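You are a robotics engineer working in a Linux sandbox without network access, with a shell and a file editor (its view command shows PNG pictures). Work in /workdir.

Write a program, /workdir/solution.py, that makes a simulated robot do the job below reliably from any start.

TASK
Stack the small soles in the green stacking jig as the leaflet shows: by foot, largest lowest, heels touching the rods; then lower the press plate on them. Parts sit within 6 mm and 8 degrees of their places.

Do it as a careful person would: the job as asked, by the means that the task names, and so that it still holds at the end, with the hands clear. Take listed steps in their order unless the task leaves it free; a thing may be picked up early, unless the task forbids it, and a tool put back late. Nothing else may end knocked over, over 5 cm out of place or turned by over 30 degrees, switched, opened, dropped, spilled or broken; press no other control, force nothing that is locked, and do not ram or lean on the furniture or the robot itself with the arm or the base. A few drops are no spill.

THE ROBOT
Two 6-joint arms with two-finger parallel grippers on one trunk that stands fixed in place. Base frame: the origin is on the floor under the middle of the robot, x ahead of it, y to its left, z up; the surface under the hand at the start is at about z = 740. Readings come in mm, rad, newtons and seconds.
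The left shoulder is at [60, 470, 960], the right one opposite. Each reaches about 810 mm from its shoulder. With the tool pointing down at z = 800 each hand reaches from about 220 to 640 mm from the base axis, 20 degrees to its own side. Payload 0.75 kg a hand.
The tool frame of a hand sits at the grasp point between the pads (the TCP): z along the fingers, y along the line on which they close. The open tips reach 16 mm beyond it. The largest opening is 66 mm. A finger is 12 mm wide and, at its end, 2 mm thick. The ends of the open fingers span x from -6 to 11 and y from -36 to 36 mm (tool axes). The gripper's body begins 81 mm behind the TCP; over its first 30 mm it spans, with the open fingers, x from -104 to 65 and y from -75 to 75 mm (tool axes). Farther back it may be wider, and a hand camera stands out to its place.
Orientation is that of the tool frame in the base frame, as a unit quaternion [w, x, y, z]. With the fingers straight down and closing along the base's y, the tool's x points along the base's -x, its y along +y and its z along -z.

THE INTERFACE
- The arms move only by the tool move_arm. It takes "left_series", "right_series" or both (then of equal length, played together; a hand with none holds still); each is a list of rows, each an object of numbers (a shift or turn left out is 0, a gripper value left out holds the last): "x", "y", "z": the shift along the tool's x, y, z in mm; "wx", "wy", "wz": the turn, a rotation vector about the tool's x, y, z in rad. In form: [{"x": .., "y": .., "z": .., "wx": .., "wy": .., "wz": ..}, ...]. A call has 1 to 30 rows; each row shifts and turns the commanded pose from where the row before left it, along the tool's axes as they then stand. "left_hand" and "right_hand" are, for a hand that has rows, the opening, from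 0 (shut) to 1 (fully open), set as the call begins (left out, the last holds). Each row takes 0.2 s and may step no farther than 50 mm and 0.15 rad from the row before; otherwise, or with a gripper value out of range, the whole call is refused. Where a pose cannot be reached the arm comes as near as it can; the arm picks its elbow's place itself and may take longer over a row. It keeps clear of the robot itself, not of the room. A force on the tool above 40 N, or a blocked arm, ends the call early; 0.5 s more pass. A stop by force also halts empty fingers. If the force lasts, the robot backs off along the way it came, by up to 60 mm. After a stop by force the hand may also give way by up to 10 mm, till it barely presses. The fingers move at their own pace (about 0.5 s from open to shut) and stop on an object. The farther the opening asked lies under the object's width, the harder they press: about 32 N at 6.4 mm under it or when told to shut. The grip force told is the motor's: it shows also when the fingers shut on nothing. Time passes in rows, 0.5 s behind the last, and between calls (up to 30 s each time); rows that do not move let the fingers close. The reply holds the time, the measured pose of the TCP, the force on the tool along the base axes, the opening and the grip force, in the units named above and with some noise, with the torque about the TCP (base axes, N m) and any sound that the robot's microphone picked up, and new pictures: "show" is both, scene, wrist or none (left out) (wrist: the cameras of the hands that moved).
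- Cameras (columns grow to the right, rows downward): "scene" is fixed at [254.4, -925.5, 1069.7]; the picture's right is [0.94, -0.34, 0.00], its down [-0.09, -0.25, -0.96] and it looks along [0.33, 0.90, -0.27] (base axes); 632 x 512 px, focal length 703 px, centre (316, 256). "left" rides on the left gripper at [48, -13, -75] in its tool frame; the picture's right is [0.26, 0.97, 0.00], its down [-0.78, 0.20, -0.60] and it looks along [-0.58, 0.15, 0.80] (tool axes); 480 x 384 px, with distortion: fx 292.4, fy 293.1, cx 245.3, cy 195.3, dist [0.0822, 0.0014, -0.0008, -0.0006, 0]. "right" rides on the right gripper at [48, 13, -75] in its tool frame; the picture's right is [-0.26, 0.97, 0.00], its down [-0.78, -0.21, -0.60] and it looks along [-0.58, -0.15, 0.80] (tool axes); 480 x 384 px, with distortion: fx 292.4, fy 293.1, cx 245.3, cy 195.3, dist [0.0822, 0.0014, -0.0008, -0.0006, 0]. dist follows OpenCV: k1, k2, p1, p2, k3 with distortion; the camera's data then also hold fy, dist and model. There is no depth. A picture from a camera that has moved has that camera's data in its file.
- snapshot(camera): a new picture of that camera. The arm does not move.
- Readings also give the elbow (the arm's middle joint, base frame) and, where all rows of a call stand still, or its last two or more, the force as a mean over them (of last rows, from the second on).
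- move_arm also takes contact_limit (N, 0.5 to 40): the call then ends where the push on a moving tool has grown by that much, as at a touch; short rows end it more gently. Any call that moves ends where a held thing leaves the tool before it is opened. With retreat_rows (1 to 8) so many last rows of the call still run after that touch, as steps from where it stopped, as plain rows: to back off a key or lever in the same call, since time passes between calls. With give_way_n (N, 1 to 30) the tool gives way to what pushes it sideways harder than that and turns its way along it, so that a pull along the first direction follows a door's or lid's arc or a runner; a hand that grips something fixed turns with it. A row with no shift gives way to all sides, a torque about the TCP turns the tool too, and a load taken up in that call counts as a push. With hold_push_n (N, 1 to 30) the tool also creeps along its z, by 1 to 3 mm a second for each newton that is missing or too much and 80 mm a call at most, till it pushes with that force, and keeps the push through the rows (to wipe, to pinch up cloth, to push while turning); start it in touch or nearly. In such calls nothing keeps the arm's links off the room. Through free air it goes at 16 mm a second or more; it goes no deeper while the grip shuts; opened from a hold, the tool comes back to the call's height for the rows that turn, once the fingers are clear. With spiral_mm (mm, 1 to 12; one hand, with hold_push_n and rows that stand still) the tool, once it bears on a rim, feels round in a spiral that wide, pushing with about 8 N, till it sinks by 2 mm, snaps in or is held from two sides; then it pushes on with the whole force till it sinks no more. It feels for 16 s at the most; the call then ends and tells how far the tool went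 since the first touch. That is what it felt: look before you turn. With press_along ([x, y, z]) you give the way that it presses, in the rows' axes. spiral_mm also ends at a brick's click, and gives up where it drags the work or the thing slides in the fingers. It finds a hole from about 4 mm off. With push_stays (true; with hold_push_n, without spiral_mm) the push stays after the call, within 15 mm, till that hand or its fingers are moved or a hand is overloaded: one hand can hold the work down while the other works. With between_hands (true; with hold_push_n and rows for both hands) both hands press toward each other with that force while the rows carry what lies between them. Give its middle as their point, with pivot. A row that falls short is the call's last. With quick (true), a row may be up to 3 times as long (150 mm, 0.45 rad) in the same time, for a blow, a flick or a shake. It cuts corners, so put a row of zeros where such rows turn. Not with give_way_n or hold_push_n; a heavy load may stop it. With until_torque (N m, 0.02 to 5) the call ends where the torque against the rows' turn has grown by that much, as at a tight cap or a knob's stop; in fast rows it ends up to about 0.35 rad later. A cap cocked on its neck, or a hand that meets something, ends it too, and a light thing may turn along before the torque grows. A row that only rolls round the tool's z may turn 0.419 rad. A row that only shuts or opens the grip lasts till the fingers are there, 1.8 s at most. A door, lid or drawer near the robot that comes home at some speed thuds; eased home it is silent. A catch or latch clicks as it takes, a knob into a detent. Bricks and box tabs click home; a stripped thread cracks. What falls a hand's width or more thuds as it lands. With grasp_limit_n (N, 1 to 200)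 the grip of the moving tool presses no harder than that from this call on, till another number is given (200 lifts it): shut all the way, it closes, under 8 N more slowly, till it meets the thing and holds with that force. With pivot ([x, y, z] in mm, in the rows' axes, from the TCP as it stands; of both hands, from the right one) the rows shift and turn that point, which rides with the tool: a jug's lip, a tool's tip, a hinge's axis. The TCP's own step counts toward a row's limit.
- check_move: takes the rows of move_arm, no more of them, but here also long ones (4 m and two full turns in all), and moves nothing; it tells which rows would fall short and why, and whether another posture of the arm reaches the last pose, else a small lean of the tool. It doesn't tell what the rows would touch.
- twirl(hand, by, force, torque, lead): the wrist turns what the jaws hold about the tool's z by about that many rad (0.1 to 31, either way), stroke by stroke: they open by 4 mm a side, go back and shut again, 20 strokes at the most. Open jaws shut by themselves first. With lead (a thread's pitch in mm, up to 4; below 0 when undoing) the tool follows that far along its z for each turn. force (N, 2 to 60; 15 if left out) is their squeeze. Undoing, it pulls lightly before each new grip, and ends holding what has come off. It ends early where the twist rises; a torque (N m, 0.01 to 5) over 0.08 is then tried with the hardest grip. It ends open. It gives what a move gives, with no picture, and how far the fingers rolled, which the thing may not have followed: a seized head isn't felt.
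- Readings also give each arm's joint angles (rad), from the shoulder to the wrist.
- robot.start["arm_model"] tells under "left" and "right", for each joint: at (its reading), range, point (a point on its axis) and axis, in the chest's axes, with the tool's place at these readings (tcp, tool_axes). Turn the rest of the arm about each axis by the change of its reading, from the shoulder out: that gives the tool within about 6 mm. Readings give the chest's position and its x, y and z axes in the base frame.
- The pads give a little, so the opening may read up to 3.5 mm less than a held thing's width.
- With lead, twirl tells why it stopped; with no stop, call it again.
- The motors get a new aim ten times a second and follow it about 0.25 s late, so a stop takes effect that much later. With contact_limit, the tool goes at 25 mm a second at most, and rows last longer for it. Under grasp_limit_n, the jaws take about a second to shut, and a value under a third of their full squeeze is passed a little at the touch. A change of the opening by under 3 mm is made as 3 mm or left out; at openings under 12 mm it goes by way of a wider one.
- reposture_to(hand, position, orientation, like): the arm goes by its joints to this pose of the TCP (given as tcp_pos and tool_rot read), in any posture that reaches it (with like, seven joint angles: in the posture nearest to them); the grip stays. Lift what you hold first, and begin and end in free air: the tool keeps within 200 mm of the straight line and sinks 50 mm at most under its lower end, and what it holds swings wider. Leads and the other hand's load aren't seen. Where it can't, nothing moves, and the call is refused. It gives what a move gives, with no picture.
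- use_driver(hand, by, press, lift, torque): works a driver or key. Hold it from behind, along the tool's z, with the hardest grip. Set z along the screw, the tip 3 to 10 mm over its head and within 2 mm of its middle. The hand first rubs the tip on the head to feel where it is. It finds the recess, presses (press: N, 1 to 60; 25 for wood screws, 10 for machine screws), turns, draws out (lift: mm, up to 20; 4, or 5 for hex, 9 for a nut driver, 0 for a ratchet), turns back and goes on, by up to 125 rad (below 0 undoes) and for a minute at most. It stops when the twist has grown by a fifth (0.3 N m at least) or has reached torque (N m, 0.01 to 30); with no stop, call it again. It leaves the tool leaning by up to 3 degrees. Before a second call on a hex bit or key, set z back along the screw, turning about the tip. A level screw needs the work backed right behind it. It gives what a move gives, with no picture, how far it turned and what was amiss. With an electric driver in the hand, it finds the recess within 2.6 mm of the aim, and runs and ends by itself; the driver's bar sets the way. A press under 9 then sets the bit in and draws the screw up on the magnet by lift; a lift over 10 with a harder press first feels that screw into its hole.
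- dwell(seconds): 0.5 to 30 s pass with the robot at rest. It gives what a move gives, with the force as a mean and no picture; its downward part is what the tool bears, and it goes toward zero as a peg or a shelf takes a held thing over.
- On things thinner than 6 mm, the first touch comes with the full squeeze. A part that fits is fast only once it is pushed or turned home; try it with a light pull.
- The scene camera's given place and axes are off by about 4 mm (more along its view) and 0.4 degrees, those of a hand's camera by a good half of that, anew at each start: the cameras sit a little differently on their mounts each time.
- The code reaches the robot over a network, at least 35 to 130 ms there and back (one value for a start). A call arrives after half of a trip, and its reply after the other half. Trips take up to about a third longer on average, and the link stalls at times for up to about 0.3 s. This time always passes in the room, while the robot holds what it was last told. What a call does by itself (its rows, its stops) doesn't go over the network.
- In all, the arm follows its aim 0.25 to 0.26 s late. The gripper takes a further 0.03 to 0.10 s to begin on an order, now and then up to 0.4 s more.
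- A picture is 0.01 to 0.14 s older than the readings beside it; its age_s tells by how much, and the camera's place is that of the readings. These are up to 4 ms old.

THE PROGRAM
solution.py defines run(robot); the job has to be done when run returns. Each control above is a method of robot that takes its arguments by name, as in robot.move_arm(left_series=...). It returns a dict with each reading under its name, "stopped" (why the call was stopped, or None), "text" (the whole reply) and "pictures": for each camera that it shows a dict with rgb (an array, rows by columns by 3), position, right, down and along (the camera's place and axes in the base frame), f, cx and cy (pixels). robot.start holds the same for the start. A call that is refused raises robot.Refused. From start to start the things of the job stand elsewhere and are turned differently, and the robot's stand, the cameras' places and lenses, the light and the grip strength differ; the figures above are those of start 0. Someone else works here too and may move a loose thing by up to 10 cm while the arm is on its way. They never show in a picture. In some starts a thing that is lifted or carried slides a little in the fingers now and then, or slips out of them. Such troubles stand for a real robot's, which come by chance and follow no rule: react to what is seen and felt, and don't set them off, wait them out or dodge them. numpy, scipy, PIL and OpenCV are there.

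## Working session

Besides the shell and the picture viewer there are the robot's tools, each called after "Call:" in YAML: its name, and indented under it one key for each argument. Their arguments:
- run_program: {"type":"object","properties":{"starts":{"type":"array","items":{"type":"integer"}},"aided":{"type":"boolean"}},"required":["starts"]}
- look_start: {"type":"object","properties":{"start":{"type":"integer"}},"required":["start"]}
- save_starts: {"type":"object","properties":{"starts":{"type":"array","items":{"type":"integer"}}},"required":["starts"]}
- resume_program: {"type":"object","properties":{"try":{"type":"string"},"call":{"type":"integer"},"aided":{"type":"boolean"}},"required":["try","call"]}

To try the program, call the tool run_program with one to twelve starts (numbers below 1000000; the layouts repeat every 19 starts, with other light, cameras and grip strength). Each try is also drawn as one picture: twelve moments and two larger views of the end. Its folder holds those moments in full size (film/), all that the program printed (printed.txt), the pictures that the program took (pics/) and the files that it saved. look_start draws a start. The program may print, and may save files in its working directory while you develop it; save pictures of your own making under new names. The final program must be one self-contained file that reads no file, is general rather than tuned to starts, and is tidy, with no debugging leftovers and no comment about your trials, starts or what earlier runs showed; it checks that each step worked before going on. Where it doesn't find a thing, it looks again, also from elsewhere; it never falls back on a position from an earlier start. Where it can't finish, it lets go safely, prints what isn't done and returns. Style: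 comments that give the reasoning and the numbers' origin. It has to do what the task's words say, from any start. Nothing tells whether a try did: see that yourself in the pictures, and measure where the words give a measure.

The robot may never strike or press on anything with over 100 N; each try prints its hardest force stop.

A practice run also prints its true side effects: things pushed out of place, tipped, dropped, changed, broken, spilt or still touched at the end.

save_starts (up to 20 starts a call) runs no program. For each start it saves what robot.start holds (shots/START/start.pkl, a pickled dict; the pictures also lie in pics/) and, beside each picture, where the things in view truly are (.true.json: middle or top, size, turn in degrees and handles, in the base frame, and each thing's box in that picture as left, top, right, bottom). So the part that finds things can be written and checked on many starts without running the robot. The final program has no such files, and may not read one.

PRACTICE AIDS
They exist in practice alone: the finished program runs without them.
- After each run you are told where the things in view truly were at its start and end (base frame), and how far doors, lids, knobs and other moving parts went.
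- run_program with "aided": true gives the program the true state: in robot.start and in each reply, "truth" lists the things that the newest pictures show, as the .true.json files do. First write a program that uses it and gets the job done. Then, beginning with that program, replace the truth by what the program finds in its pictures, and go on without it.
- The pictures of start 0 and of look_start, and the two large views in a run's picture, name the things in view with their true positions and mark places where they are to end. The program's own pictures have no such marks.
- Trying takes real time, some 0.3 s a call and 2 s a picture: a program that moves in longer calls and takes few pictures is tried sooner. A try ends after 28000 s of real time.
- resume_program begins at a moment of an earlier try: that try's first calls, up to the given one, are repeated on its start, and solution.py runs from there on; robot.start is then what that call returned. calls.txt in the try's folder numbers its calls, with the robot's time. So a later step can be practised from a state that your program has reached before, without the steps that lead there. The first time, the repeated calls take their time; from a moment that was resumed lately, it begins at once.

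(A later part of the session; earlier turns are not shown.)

View /workdir/runs/050_start130/film.png

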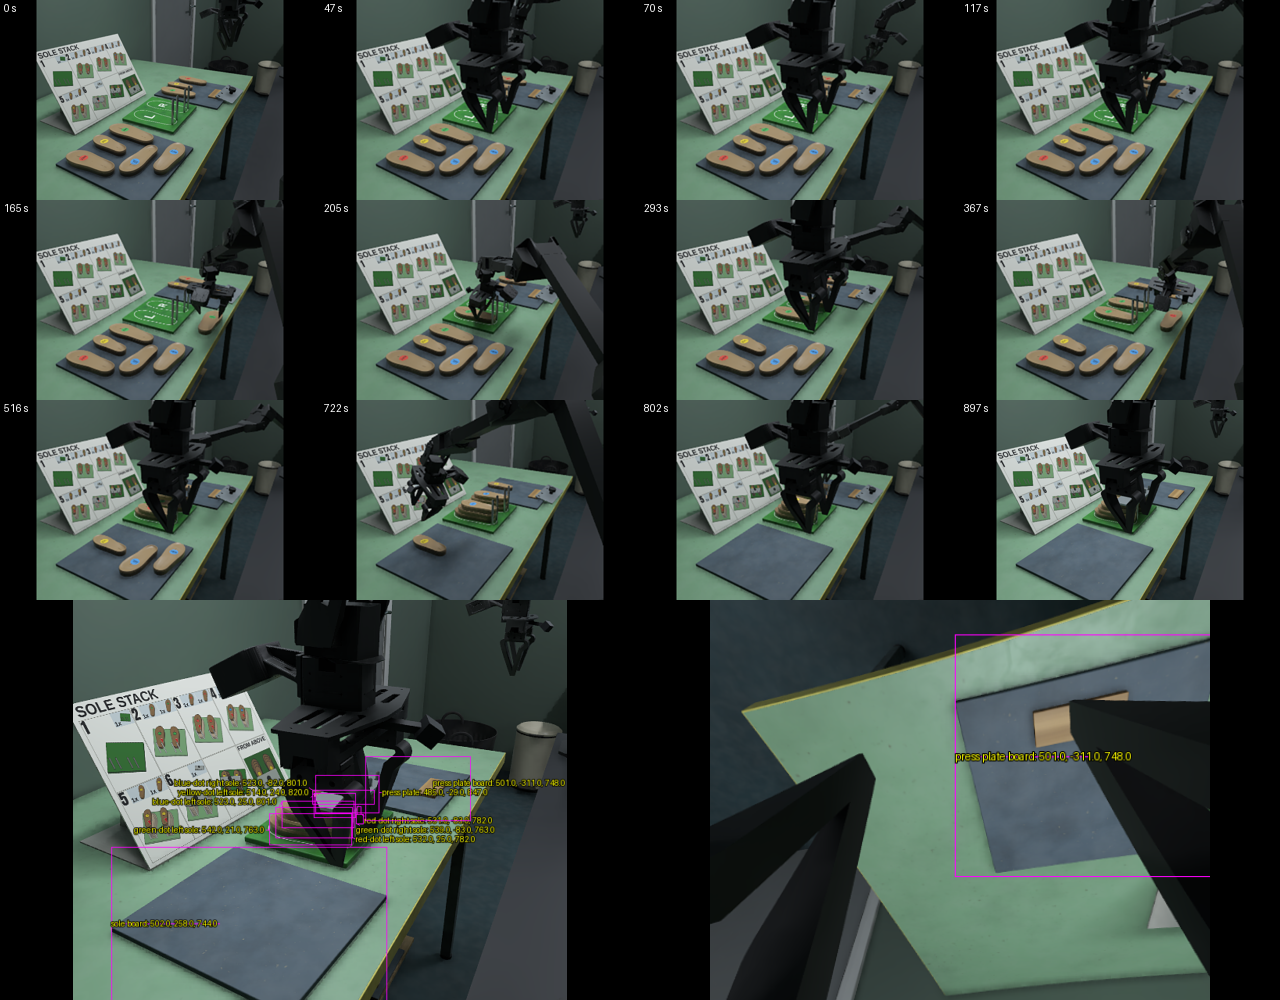

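```bash
cd /workdir
cat src/a_core.py src/b_jig.py
```

```text
"""Stacks the eight soles in the jig, largest lowest and heels at the rods, and lowers the press plate on them.

The hands truly lie several mm and degrees from where they are read, which is more than the job
allows. So each arm first calibrates itself on the lines printed on the jig. From then on the parts
are measured by fitting their outlines to hand-camera pictures: before they are taken, in the hand,
and after they are let go. A part counts as done only once it is seen in its place; whatever else
is seen (a part moved, slid or dropped) is simply the state from which the next carry is planned.

Lengths are in mm and angles in rad; a pose is a 4 x 4 matrix.
"""

import cv2
import numpy as np
from scipy.interpolate import CubicSpline
from scipy.ndimage import gaussian_filter1d
from scipy.optimize import least_squares

# ---------------------------------------------------------------- poses

DEG = np.pi / 180
X, Y, Z = np.eye(3)


def rot(vector):
    return cv2.Rodrigues(np.asarray(vector, float))[0]


def rotvec(matrix):
    return cv2.Rodrigues(np.ascontiguousarray(matrix[:3, :3]))[0].ravel()


def pose(rotation=np.eye(3), position=(0, 0, 0)):
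    result = np.eye(4)
    result[:3, :3], result[:3, 3] = rotation, position
    return result


def inv(p):
    return pose(p[:3, :3].T, -p[:3, :3].T @ p[:3, 3])


def twist(six):
    """Pose from a rotation vector and a shift."""
    return pose(rot(six[:3]), six[3:])


def untwist(p):
    """The reverse of twist."""
    return np.r_[rotvec(p), p[:3, 3]]


def apply(p, points):
    return points @ p[:3, :3].T + p[:3, 3]


def shifted(p, by):
    return pose(p[:3, :3], p[:3, 3] + by)


def flat_pose(x, y, z, yaw):
    return pose(rot(yaw * Z), (x, y, z))


def yaw_of(p):
    return np.arctan2(p[1, 0], p[0, 0])


def tilt_of(p):
    """The angle between the pose's z and the vertical."""
    return np.arccos(np.clip(p[2, 2], -1, 1))


def wrap(angle):
    return (angle + np.pi) % (2 * np.pi) - np.pi


def unit(vectors):
    return vectors / (np.linalg.norm(vectors, axis=-1, keepdims=True) + 1e-9)


def nearest_rotation(matrix):
    u, _, vt = np.linalg.svd(matrix)
    return u @ vt


class Loop:
    """A closed, smooth, anticlockwise curve through knots, sampled evenly."""

    def __init__(self, knots, count):
        knots = np.array(knots + knots[:1], float)
        spline = CubicSpline(np.arange(len(knots)), knots, bc_type="periodic")
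        fine = np.linspace(0, len(knots) - 1, 1000)
        length = np.r_[0, np.cumsum(np.linalg.norm(np.diff(spline(fine), axis=0), axis=1))]
        at = np.interp(np.arange(count) * length[-1] / count, length, fine)
        self.points = np.c_[spline(at), np.zeros(count)]
        self.outward = np.cross(unit(np.c_[spline(at, 1), np.zeros(count)]), Z)


# ---------------------------------------------------------------- pictures


class View:
    """One picture with its lens. `pose` is the camera's; `usable` marks the pixels that nothing hides."""

    def __init__(self, picture):
        self.rgb = np.asarray(picture["rgb"])
        self.image = self.rgb.astype(np.float32)
        self.focal = np.array([picture["f"], picture.get("fy", picture["f"])])
        self.centre = np.array([picture["cx"], picture["cy"]])
        self.dist = np.array(picture.get("dist", np.zeros(5)), float)
        axes = np.column_stack([picture["right"], picture["down"], picture["along"]])
        self.pose = pose(nearest_rotation(axes), picture["position"])
        self.usable = np.zeros(self.rgb.shape[:2], bool)
        self.usable[3:-3, 3:-3] = True

    def project(self, points):
        """Pixels of these points. Those behind the camera or far aside are kept finite, out of the picture."""
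        local = (points - self.pose[:3, 3]) @ self.pose[:3, :3]
        depth = np.maximum(local[..., 2], 1e-3)
        x, y = np.clip(local[..., 0] / depth, -9, 9), np.clip(local[..., 1] / depth, -9, 9)
        k1, k2, p1, p2, k3 = self.dist
        r = x * x + y * y
        gain = 1 + r * (k1 + r * (k2 + r * k3))
        bent = np.stack([x * gain + 2 * p1 * x * y + p2 * (r + 2 * x * x),
                         y * gain + 2 * p2 * x * y + p1 * (r + 2 * y * y)], -1)
        return bent * self.focal + self.centre

    def on_plane(self, pixels, height):
        """Where the pixels' rays meet the level plane at that height."""
        matrix = np.r_[np.c_[np.diag(self.focal), self.centre], [Z]]
        plain = cv2.undistortPoints(np.reshape(pixels, (-1, 1, 2)).astype(float), matrix, self.dist)[:, 0]
        rays = np.c_[plain, np.ones(len(plain))] @ self.pose[:3, :3].T
        return self.pose[:3, 3] + rays * ((height - self.pose[2, 3]) / np.minimum(rays[:, 2], -1e-3))[:, None]

    def sample(self, image, pixels):
        pixels = np.clip(pixels, -1e4, 1e4).astype(np.float32)
        return cv2.remap(image, pixels[..., 0], pixels[..., 1], cv2.INTER_LINEAR)

    def sees(self, pixels):
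        rows, columns = self.usable.shape
        at = np.clip(np.round(pixels), 0, (columns - 1, rows - 1)).astype(int)
        return self.usable[at[..., 1], at[..., 0]]

    def hide(self, points, margin):
        """Leaves out what a convex thing with these corners covers, and so many pixels more."""
        hull = cv2.convexHull(np.clip(self.project(points), -3e3, 3e3).astype(np.int32))
        hidden = cv2.fillConvexPoly(np.zeros(self.usable.shape, np.uint8), hull, 1)
        self.usable &= cv2.dilate(hidden, np.ones((2 * margin + 1, 2 * margin + 1))) == 0

    def hide_fingers(self, tool, opening):
        """A finger is a wedge: 12 by 2 mm at its tip and 52 by 24 mm from 61 mm up. The margin of
        7 pixels covers the camera's play on its mount."""
        for side in (1, -1):
            wedge = np.array([[x * (6 + 20 * up), side * (opening / 2 + y * (2 + 22 * up)), 16 - 61 * up]
                              for up in np.linspace(0, 1, 6) for x in (1, -1) for y in (0, 1)])
            self.hide(apply(tool, wedge), 7)

    def from_above(self, image, corner, size, step):
        """`image` redrawn on the level plane through `corner`; columns run along x, rows along y."""
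        x, y = np.meshgrid(np.arange(0, size[0], step), np.arange(0, size[1], step))
        return self.sample(image, self.project(np.stack([x, y, 0 * x], -1) + corner))

    def trace(self, placed, points, outward, width, score):
        """Looks for a model's edge across each of its points that are in view.

        `score` rates colour profiles that run outward in half units. A unit is a pixel, or
        0.8 mm where that is more: close up, the rounding of an edge is wider than the lens's blur.
        Gives the points, the pixels found, the edge's normals per unit, and the scores.
        """
        world, out = apply(placed, points), outward @ placed[:3, :3].T
        pixels = self.project(world)
        along = unit(self.project(world + 0.5 * np.cross(placed[:3, 2], out)) - pixels)
        size = np.maximum(1, 0.8 * self.focal[0] / np.linalg.norm(world - self.pose[:3, 3], axis=1))[:, None]
        strides = size * np.c_[-along[:, 1], along[:, 0]]
        offsets = np.arange(-width - 3, width + 3.01, 0.5)
        scores = score(self.sample(self.image, pixels[:, None] + offsets[:, None] * strides[:, None]))
        best = np.where(np.abs(offsets) <= width, scores, -np.inf).argmax(1)
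        before, top, after = (scores[np.arange(len(best)), best + k] for k in (-1, 0, 1))
        # The parabola through the best score and its neighbours gives the edge between the samples.
        vertex = np.clip((before - after) / (2 * np.minimum(before - 2 * top + after, -1e-6)), -1, 1)
        found = pixels + (offsets[best] + 0.5 * vertex)[:, None] * strides
        seen = self.sees(pixels) & self.sees(found)
        top = np.where((top >= before) & (top >= after), top, 0)
        return points[seen], found[seen], (strides / size ** 2)[seen], top[seen]


class Fit:
    """The pose at which a model's edges lie best on those in some views.

    `match(view, pose, width)` gives model points, the pixels found for them within `width`,
    the edges' normals and weights (1 / pixel variance, or 0 where nothing was found). `spread` is the
    prior's sigma (3 turns, 3 shifts) in the frame `pivot`, which is the model's own unless given.
    The edges are searched anew for each of the narrowing `widths`.

    `count` and `share` tell how many of the points in view end on an edge; `score` counts close hits only.
    """

    def __init__(self, match, views, start, spread, widths, pivot=None):
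        pivot = start if pivot is None else pivot
        rest = inv(pivot) @ start
        prior = np.diag(1 / np.square(spread))
        nudges = np.diag([1e-4] * 3 + [1e-2] * 3)
        six = np.zeros(6)
        for width in widths:
            found = [match(view, pivot @ twist(six) @ rest, width) for view in views]
            weights = np.concatenate([f[3] for f in found])

            def misses(at):
                placed = pivot @ twist(at) @ rest
                return np.concatenate([((view.project(apply(placed, points)) - pixels) * normals).sum(1)
                                       for view, (points, pixels, normals, _) in zip(views, found)])

            # Gauss-Newton steps; points that miss by over a third of the width count for little.
            for _ in range(3):
                miss = misses(six)
                slopes = np.column_stack([(misses(six + n) - miss) / n.sum() for n in nudges])
                robust = weights / (1 + (miss / (0.35 * width)) ** 2) ** 2
                self.information = slopes.T @ (robust[:, None] * slopes)
                six -= np.linalg.solve(self.information + prior, slopes.T @ (robust * miss) + prior @ six)
        self.pose = pivot @ twist(six) @ rest
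        self.miss = misses(six)
        self.count = int(np.sum((weights > 0) & (np.abs(self.miss) < 1)))
        self.share = self.count / max(len(weights), 1)
        self.score = np.sum((weights > 0) * np.exp(-(self.miss / 0.4) ** 2))


# ---------------------------------------------------------------- the jig

# The jig's frame: origin in the middle of its top face, x from heels to toes, y to the left.
# Sizes of the jig, the soles and the plate were measured from hand-camera pictures.
JIG_HEIGHT = 754.0            # of the top face above the floor: the 740 mm table and a 14 mm base
JIG_HALF = np.array([105.0, 115.0])
STACK_Y = 53.8                # midway between a stack's two rods
TABLE, TABLE_FRONT = -14.0, -245.0      # the table top's z and its near edge's x
LEAFLET_FOOT, LEAFLET_HALF = 135, 260   # the x of the leaflet's foot, and how far to each side it may stand
ROD_RADIUS, ROD_TOP = 4.0, 98.0
RODS = np.array([[-81.9, y, 0] for y in (72.7, 34.8, -34.8, -72.7)])
# The white line printed round the left stack's place, from the heel on.
PRINTED = Loop([(-87.7, -1.0), (-81.5, -16.6), (-70.8, -24.0), (-58.0, -27.1), (-32.9, -28.3), (-15.4, -28.9),
                (6.9, -32.2), (34.8, -35.2), (59.4, -32.8), (76.8, -26.0), (85.7, -14.9), (87.1, -1.7),
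                (83.0, 10.0), (72.9, 22.2), (56.9, 30.8), (33.0, 35.1), (5.5, 33.2), (-12.6, 30.9),
                (-43.4, 28.6), (-60.7, 27.4), (-72.9, 23.6), (-83.1, 15.0)], 120)
MIRROR = np.array([1.0, -1, 1])
LINE_POINTS = np.r_[PRINTED.points + STACK_Y * Y, (PRINTED.points + STACK_Y * Y) * MIRROR]
LINE_OUTWARD = np.r_[PRINTED.outward, PRINTED.outward * MIRROR]


def whiteness(rgb):
    """Green has little red and blue, so the lesser of the two shows the white print best."""
    return np.minimum(rgb[..., 0], rgb[..., 2])


def match_lines(view, jig, width):
    """The printed lines, for Fit: ridges about 2 pixels wide that rise above the grain (3 grey levels)."""
    def ridge(rgb):
        return gaussian_filter1d(whiteness(rgb), 1.8, axis=1) - gaussian_filter1d(whiteness(rgb), 6, axis=1)

    *found, height = view.trace(jig, LINE_POINTS, LINE_OUTWARD, width, ridge)
    return *found, 4.0 * (height > 3)


def spot_jig(view, level, middle, span, yaws):
    """Rough pose of the jig: where the printed lines best cover thin white lines on green.

    It is searched on the plane z = `level` within `span` of `middle`, in a plan with cells of 2 mm.
    """
    step = 2.0
    white, image = whiteness(view.image), cv2.blur(view.image, (9, 9))
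    green = image[..., 1] > 1.2 * np.maximum(image[..., 0], image[..., 2])
    ridge = cv2.GaussianBlur(white, (0, 0), 0.8) - cv2.GaussianBlur(white, (0, 0), 2.5)
    lines = ((ridge > 0.05 * image[..., 1]) & green & view.usable).astype(np.float32)
    # The print lies within 130 mm, or 65 cells, of the jig's middle.
    corner = np.r_[np.subtract(middle, span) - 130, level]
    plan = view.from_above(cv2.dilate(lines, np.ones((2, 2))), corner, np.multiply(span, 2) + 260, step)
    plan = cv2.GaussianBlur(plan, (0, 0), 1.5) - cv2.GaussianBlur(plan, (0, 0), 6)
    best = (-np.inf, None)
    for yaw in yaws:
        template = np.zeros((130, 130), np.float32)
        cells = np.round(LINE_POINTS @ rot(yaw * Z).T / step + 65).astype(int)
        template[cells[:, 1], cells[:, 0]] = 1
        _, score, _, cell = cv2.minMaxLoc(cv2.matchTemplate(plan, template, cv2.TM_CCORR))
        if score > best[0]:
            best = (score, flat_pose(*(corner[:2] + step * (np.array(cell) + 65)), level, yaw))
    return best[1]
```

```bash
cd /workdir && cat src/c_things.py
```

```text
# ---------------------------------------------------------------- soles and plate

SOLE_HEIGHT = 19.0
RIM = 18.3                    # height at which the rounded rim shows its outer edge
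# In the leaflet's order: length, and the dot's log(R/G) and log(B/G) less those of the rubber.
SIZES = {"green": (168.6, (-0.69, -0.25)), "red": (155.4, (0.62, 0.13)),
         "blue": (142.2, (-0.61, 0.50)), "yellow": (129.0, (-0.06, -0.65))}
RUBBER = np.array([0.14, -0.28])   # its own log(R/G) and log(B/G) in white light
DOT_RADIUS = 12.15
DOWN = np.diag([-1.0, 1, -1])  # fingers down, camera on the -x side, looking toward +x
TIP = 16.0                    # the finger tips' distance beyond the TCP
WIDEST = 66.0                 # the largest opening


def circle(count):
    angles = 2 * np.pi * np.arange(count) / count
    return np.c_[np.cos(angles), np.sin(angles), np.zeros(count)]


def chroma(image):
    """log(R/G) and log(B/G): shading leaves them alone, and a colour cast only shifts them."""
    image = image + 4         # keeps the ratios of dark pixels tame
    return np.log(image[..., ::2] / image[..., 1:2])


class Grasp:
    """`tool` is the tool's pose in the thing's frame, `opening` that for taking it and letting go,
    `shut` that while it is held; `cost` ranks a thing's grasps."""

    def __init__(self, tool, opening, shut, cost):
        self.tool, self.opening, self.shut, self.cost = tool, min(opening, WIDEST), shut, cost


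class Sole:
    """A sole's frame: origin under its middle, x toward the toe. `foot` is 1 for left, -1 for right.

    Like the plate, it has an `outline` on its underside, an `edge` that shows in pictures, a `mark`
    by which it is spotted, a `body` of points to keep clear of, its `goal` and, once seen, its `pose`.
    """

    def __init__(self, colour, foot):
        self.name = f"{colour}-dot {'left' if foot > 0 else 'right'} sole"
        self.colour, self.foot, self.level = colour, foot, list(SIZES).index(colour)
        self.length = SIZES[colour][0]
        # All sizes share one shape; the jig's print is that of a 169 mm sole with 3 mm to spare.
        left = (PRINTED.points - 3 * PRINTED.outward + 0.15 * X) * self.length / 169
        mirror = np.array([1, foot, 1])
        self.outline, self.outward = left * mirror, PRINTED.outward * mirror
        self.half = np.r_[np.abs(left[:, :2]).max(0), SOLE_HEIGHT / 2]
        self.edge = self.outline - 0.25 * self.outward + RIM * Z
        self.mark = np.array([0.154 * self.length, 0, 16.4])   # the dot, on the sunken footbed
        # The dot is flat, so its middle shows where it is; only the way the toe points stays in doubt.
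        self.aims, self.guesses = [self.mark], 2
        self.body = np.r_[self.outline[::2] + SOLE_HEIGHT * Z, self.outline[::2] + 9 * Z,
                          0.55 * self.outline[::4] + SOLE_HEIGHT * Z]
        # Its place is where the heel touches both rods.
        heel = CubicSpline(np.arange(41), np.roll(left, 20, 0)[:41])(np.linspace(0, 40, 400))
        touch = least_squares(lambda xy: [np.linalg.norm(heel[:, :2] + xy - rod[:2], axis=1).min() - ROD_RADIUS
                                          for rod in RODS[:2]], [self.length / 2 - 84, STACK_Y]).x
        self.goal = flat_pose(touch[0], foot * touch[1], self.level * SOLE_HEIGHT, 0)
        self.pose, self.stacked, self.squash = None, False, 1.0
        # Rolled by over 15 degrees, the hand's upper finger would pass above the sole's wall.
        self.grasps, self.most_roll = list(self.side_grasps()), 15

    def walls(self, x):
        """The y of the left and of the right wall at that x."""
        sides = (self.outline[sign * self.outline[:, 1] > 0] for sign in (1, -1))
        return [np.interp(x, *side[np.argsort(side[:, 0]), :2].T) for side in sides]

    def pinch(self, held, opening):
        """Sets `squash` from the opening, and tells whether that fits a hold. The soft rubber
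        narrows evenly, by about a third; the bulge of the ball also sinks 1.3 mm into the pads."""
        x = apply(inv(held), 8 * Z)[0]
        upper, lower = self.walls(x)
        self.squash = (opening + 1.3 * (x > 0)) / (upper - lower)
        return 0.55 < self.squash < 1.05

    def side_grasps(self):
        """Across the sole where its walls are parallel, with the tips 5 mm above the underside.

        That is behind the waist and at the ball; from between them, the squeezed sole slides in the
        fingers. The ball is wide, but so far from the rods that the hand can lean and reach farther.
        Costs are unitless: about 1 for a slight drawback, 12 for as much as one more carry.
        """
        for share, rank in ((-0.165, 0), (0.2, 3), (-0.25, 5)):
            x = share * self.length
            upper, lower = self.walls(x)
            width = upper - lower
            # A narrow opening passes close to neighbours and rods, but leaves less room for error.
            for opening in {min(width + spare, WIDEST) for spare in (16, 7) if width + 6 < WIDEST}:
                for lean in np.array([-30, -20, -10, -5, 0, 2.5, 5, 7.5, 10, 15, 20, 25, 30, 35, 40]) * DEG:
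                    # Looking toward the heel shows the part that has to meet the rods.
                    for turn, blind in ((np.pi, 0), (0, 3)):
                        rotation = rot(-lean * Y) @ rot(turn * Z) @ DOWN
                        # A leaning tip dips by its half width; at the ball, the pads' middle has to be at x.
                        tips = np.array([x + 6 * np.tan(lean) * (x > 0), (upper + lower) / 2,
                                         5 + 6 * abs(np.sin(lean))])
                        yield Grasp(pose(rotation, tips - TIP * rotation[:, 2]), opening, 0.68 * width,
                                    rank + blind + (width + 16 - opening) / 1.5 + (lean / (14 * DEG)) ** 2)

    @staticmethod
    def contrast(inner, outer):
        """How much warmer the inside is; capped, so that no single strong edge decides."""
        return np.clip((inner - outer) @ [1, -0.75, 0], -5, 25)

    def match(self, view, placed, width):
        """Rim and dot. The rim is brighter than its own wall and, where that is hidden, warmer in
        colour than all that can lie behind it, other soles aside."""
        def fall(feature):
            return -gaussian_filter1d(feature, 1.5, axis=1, order=1)

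        def rim(rgb):
            return np.maximum(fall(rgb @ (1, -0.5, 0)), 50 * skyline[:, None] * fall(chroma(rgb) @ (1, -0.5)))

        def edges(points, outward, score, least):
            *found, best = view.trace(placed, points * (1, self.squash, 1), unit(outward * (self.squash, 1, 1)),
                                      width, score)
            return *found, 2.0 * (best > least)

        camera = apply(inv(placed), view.pose[:3, 3]) / (1, self.squash, 1)
        skyline = ((camera - self.edge) * self.outward).sum(1) < 0
        ring, tint = circle(20), unit(np.array(SIZES[self.colour][1]))
        dot = edges(self.mark + DOT_RADIUS * ring, ring, lambda rgb: fall(chroma(rgb) @ tint), 0.03)
        return [np.concatenate(both) for both in zip(edges(self.edge, self.outward, rim, 0.8), dot)]


class Plate:
    """The plate's frame: origin under its middle, the holes toward -x as in the jig."""

    THICK, KNOB_RADIUS, KNOB_TOP, KNOB_BOTTOM = 6.0, 15.5, 33.5, 19.5
    KNOB = np.array([4.0, 0, 0])
    HOLES = np.array([[-27.1, y, 0] for y in (73.1, 35, -35, -73.1)])

    def __init__(self):
        self.name = "press plate"
        self.half = np.array([40, 88, self.THICK / 2])
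        self.goal = flat_pose(RODS[0, 0] - self.HOLES[0, 0], 0, len(SIZES) * SOLE_HEIGHT, 0)
        self.pose, self.stacked = None, False
        long, short = np.linspace(-80, 80, 27)[:, None], np.linspace(-32, 32, 11)[:, None]
        sides = [(sign * 40.3 * X + long * Y, sign * X + 0 * long) for sign in (1, -1)]
        sides += [(sign * 88.4 * Y + short * X, sign * Y + 0 * short) for sign in (1, -1)]
        self.outline, self.outward = (np.concatenate(part) for part in zip(*sides))
        self.edge, self.mark = self.outline + self.THICK * Z, self.KNOB + (self.KNOB_TOP - 3) * Z
        # Seen aslant, the dark blob's middle may lie anywhere between the knob's head and its stem.
        self.aims, self.guesses = [self.KNOB + z * Z for z in (30, 21, 12)], 6
        face = np.array([[x, y, self.THICK] for x in range(-30, 31, 12) for y in range(-78, 79, 12)])
        self.body = np.r_[self.edge, face, self.KNOB + self.KNOB_RADIUS * circle(12) + self.KNOB_TOP * Z]
        self.grasps, self.most_roll = list(self.knob_grasps()), 0

    def pinch(self, _, opening):
        """Whether that opening fits a hold on the knob's head; the pads give by up to 3.5 mm."""
        return abs(opening - 2 * self.KNOB_RADIUS) < 6

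    def knob_grasps(self):
        """The knob is round, so the fingers may close on it from any side."""
        middle, width = self.KNOB + (self.KNOB_TOP + self.KNOB_BOTTOM) / 2 * Z, 2 * self.KNOB_RADIUS
        for turn in range(0, 360, 15):
            for lean in range(-10, 41, 5):
                rotation = rot(turn * DEG * Z) @ rot(lean * DEG * Y) @ DOWN
                # Leaning away from the camera's side makes it look straight down on the plate.
                yield Grasp(pose(rotation, middle), width + 16, width, ((lean - 15) / 10) ** 2)

    @staticmethod
    def contrast(inner, outer):
        return np.minimum(np.linalg.norm(inner - outer, axis=-1), 50)

    def match(self, view, placed, width):
        """Sides, holes and knob. The metal is brighter or darker than its surroundings as it mirrors."""
        ring, rim = circle(12), circle(24)
        toward = apply(inv(placed), view.pose[:3, 3]) - self.KNOB
        knob = self.KNOB + self.KNOB_RADIUS * rim
        # The head's outline is its lower edge on the near side and its upper edge elsewhere.
        knob[:, 2] = np.where(rim @ toward > self.KNOB_RADIUS, self.KNOB_BOTTOM + 1, self.KNOB_TOP - 1)
        points = np.concatenate([self.outline] + [hole + 4.7 * ring for hole in self.HOLES]) + self.THICK * Z
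        outward = np.concatenate([self.outward] + [ring] * len(self.HOLES))
        *found, step = view.trace(
            placed, np.r_[points, knob], np.r_[outward, rim], width,
            lambda rgb: np.linalg.norm(gaussian_filter1d(rgb, 1.5, axis=1, order=1), axis=2))
        return *found, 2.0 * (step > 2)


def spot_dots(view):
    """Colour and pixel of each blob that has a dot's colour and size and lies on rubber.

    The dots' colours lie at least 0.6 apart and from the rubber, so within 0.3 they can't be confused.
    """
    image = cv2.GaussianBlur(view.image, (0, 0), 1)
    ratios, lit = chroma(image), view.usable & (image.max(2) > 35)
    for colour, (_, tint) in SIZES.items():
        mask = (lit & (np.linalg.norm(ratios - RUBBER - tint, axis=2) < 0.3)).astype(np.uint8)
        mask = cv2.morphologyEx(mask, cv2.MORPH_CLOSE, np.ones((3, 3)))   # bridges the size printed on it
        _, labels, stats, pixels = cv2.connectedComponentsWithStats(mask)
        for label in np.flatnonzero(stats[1:, cv2.CC_STAT_AREA] > 40) + 1:
            middle = view.on_plane(pixels[label], 5)[0]
            area = cv2.contourArea(view.project(middle + DOT_RADIUS * circle(16)).astype(np.float32))
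            scale = np.sqrt(stats[label, cv2.CC_STAT_AREA] / max(area, 1))
            if not 0.65 < scale < 2.2:        # on top of a stack it looks larger
                continue
            ring = view.project(middle + 1.45 * DOT_RADIUS * max(scale, 1) * circle(24))
            around = np.median(view.sample(ratios, ring[None])[0], axis=0)
            step = np.median(ratios[labels == label], axis=0) - around
            if np.linalg.norm(around - RUBBER) < 0.3 and np.linalg.norm(step - tint) < 0.3:
                yield colour, pixels[label]


def spot_knobs(view):
    """Pixels of the darkest knob-sized discs that lie on something even and colourless.

    They are searched in a plan at the height of the knob's head, where its size is known.
    """
    step, corner = 3.0, np.r_[view.pose[:2, 3] - 450, 28]
    plan = view.from_above(view.image, corner, (900, 900), step)
    radius = step * np.hypot(*np.mgrid[-11:12, -11:12])

    def mean(image, inner, outer):
        kernel = ((radius >= inner) & (radius <= outer)).astype(np.float32)
        return cv2.filter2D(image, -1, kernel / kernel.sum())

    light = np.log(plan.max(2) + 10)
    disc, ring = mean(light, 0, 11), mean(light, 22, 32)
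    uneven = np.sqrt(np.maximum(mean(light ** 2, 22, 32) - ring ** 2, 0))
    score = ring - disc - uneven - 2 * mean(np.linalg.norm(chroma(plan), axis=2), 22, 32)
    score[mean(view.from_above(view.usable.astype(np.float32), corner, (900, 900), step), 0, 20) < 0.9] = -9
    for _ in range(2):
        _, best, _, cell = cv2.minMaxLoc(score)
        if best > -0.3:
            yield view.project(corner + step * np.array([*cell, 0]))
        cv2.circle(score, cell, 12, -9, -1)


# Every heading, level or tilted as when one end or side rests on a board's edge or on another part.
TURNS = np.array([rot(yaw * DEG * Z) @ rot(np.array([roll, pitch, 0]) * DEG) for yaw in range(0, 360, 4)
                  for roll, pitch in ((0, 0), (0, 7), (0, -7), (0, 15), (0, -15), (6, 0), (-6, 0), (14, 0), (-14, 0))])
# Sigmas (3 turns, 3 shifts) of a thing's pose: newly spotted; seen before; seen before and now only
# in part; and in the hand, where the pads fix its roll and its place between them.
SPOTTED = (0.15, 0.15, 0.2, 15, 15, 12)
SEEN_BEFORE = (0.03, 0.03, 0.06, 4, 4, 2)
CLOSE_UP = (0.008, 0.008, 0.06, 4, 4, 0.5)
IN_HAND = (0.015, 0.09, 0.04, 6, 0.8, 4)


def lies_plausibly(thing, placed, view):
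    """On the table and before the leaflet, which shows the parts too; and not seen edge on,
    as any straight line would fit then."""
    x, y = placed[:2, 3]
    return (tilt_of(placed) < 35 * DEG and apply(placed, thing.outline)[:, 2].min() > TABLE - 7
            and x > TABLE_FRONT - 20 and (x < LEAFLET_FOOT + 30 or abs(y) > LEAFLET_HALF)
            and unit(view.pose[:3, 3] - placed[:3, 3]) @ placed[:3, 2] > 0.3)


def search(thing, view, pixel):
    """The best fit of a thing whose mark (dot or knob) shows at that pixel.

    All TURNS about the mark are scored by the contrast 4 mm inside and outside the edge;
    the best few that differ in heading are then fitted.
    """
    image = cv2.GaussianBlur(view.image, (0, 0), 1.2)
    placements, scores = [], []
    for aim in thing.aims:
        sides = [(thing.edge - aim + out * thing.outward)[::3] @ TURNS.transpose(0, 2, 1) for out in (-4, 4)]
        # It lies on the table or a board or, over the jig, on up to four soles.
        for height in (-10, 0, 19, 38, 57, 76, 98):
            at = view.on_plane(pixel, height + aim[2])[0]
            if height < 20 or np.all(np.abs(at[:2]) < JIG_HALF + 40):
                inner, outer = (view.project(side + at) for side in sides)
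                contrast = thing.contrast(view.sample(image, inner), view.sample(image, outer))
                scores.append((contrast * view.sees(inner) * view.sees(outer)).sum(1))
                placements.append((aim, at))
    scores, fits = np.array(scores) * (0.9 + 0.1 * (TURNS[:, 2, 2] == 1)), []
    for _ in range(thing.guesses):
        which, turn = np.unravel_index(scores.argmax(), scores.shape)
        aim, at = placements[which]
        fits.append(Fit(thing.match, [view], pose(TURNS[turn], at - TURNS[turn] @ aim), SPOTTED, (7, 5, 3, 2, 2)))
        same = [np.array_equal(aim, other) for other, _ in placements]
        scores[np.ix_(same, TURNS[:, :, 0] @ TURNS[turn, :, 0] > 0.9)] = -np.inf
    return levelled(thing, view, max(fits, key=lambda fit: fit.score * lies_plausibly(thing, fit.pose, view)))


def refit(thing, view, start, spread, gain=1.15):
    """A fit near the expected pose, unless a wider search scores `gain` times as well: in a stack
    the edges of the sole below lie only a few mm off and are often the stronger ones."""
    near, wide = (Fit(thing.match, [view], start, spread, widths) for widths in ((2.5, 2, 2), (9, 6, 3, 2, 2)))
    return wide if wide.score > gain * near.score else near


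def levelled(thing, view, fit):
    """Most things lie level, and one picture tells a tilt poorly, so a level pose is preferred."""
    top = apply(fit.pose, thing.mark[2] * Z)
    start = flat_pose(*top - thing.mark[2] * Z, yaw_of(fit.pose))
    level = refit(thing, view, start, (1e-3, 1e-3, 0.06, 4, 4, 3))
    return level if level.score > 0.9 * fit.score else fit


def find_in_hand(thing, view, held, opening):
    """A thing can slide and turn between the pads, in their plane; if it has, the search is widened.

    Only a third of a held sole shows, so a far fit has to be clearly better (by 30 %) to be believed.
    """
    def fit_from(start):
        for _ in range(2):
            thing.pinch(start, opening)
            fit = refit(thing, view, view.tool @ start, IN_HAND, gain=1.3)
            start = inv(view.tool) @ fit.pose
        return fit

    best = fit_from(held)
    if best.share < 0.9:
        along = unit(np.cross(Y, held[:3, 2]))
        starts = [pose(rot(turn * DEG * Y)) @ shifted(held, slide * along + sink * held[:3, 2])
                  for slide in range(-35, 36, 5) for sink in (3, -1, -5) for turn in range(-36, 37, 6)]
        scores = []
        for start in starts:
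            thing.pinch(start, opening)
            scores.append(thing.match(view, view.tool @ start, 2.5)[3].sum())
        slid = max((fit_from(starts[k]) for k in np.argsort(scores)[-8:]), key=lambda fit: fit.score)
        if slid.score > 1.3 * best.score:
            return slid
    return best
```

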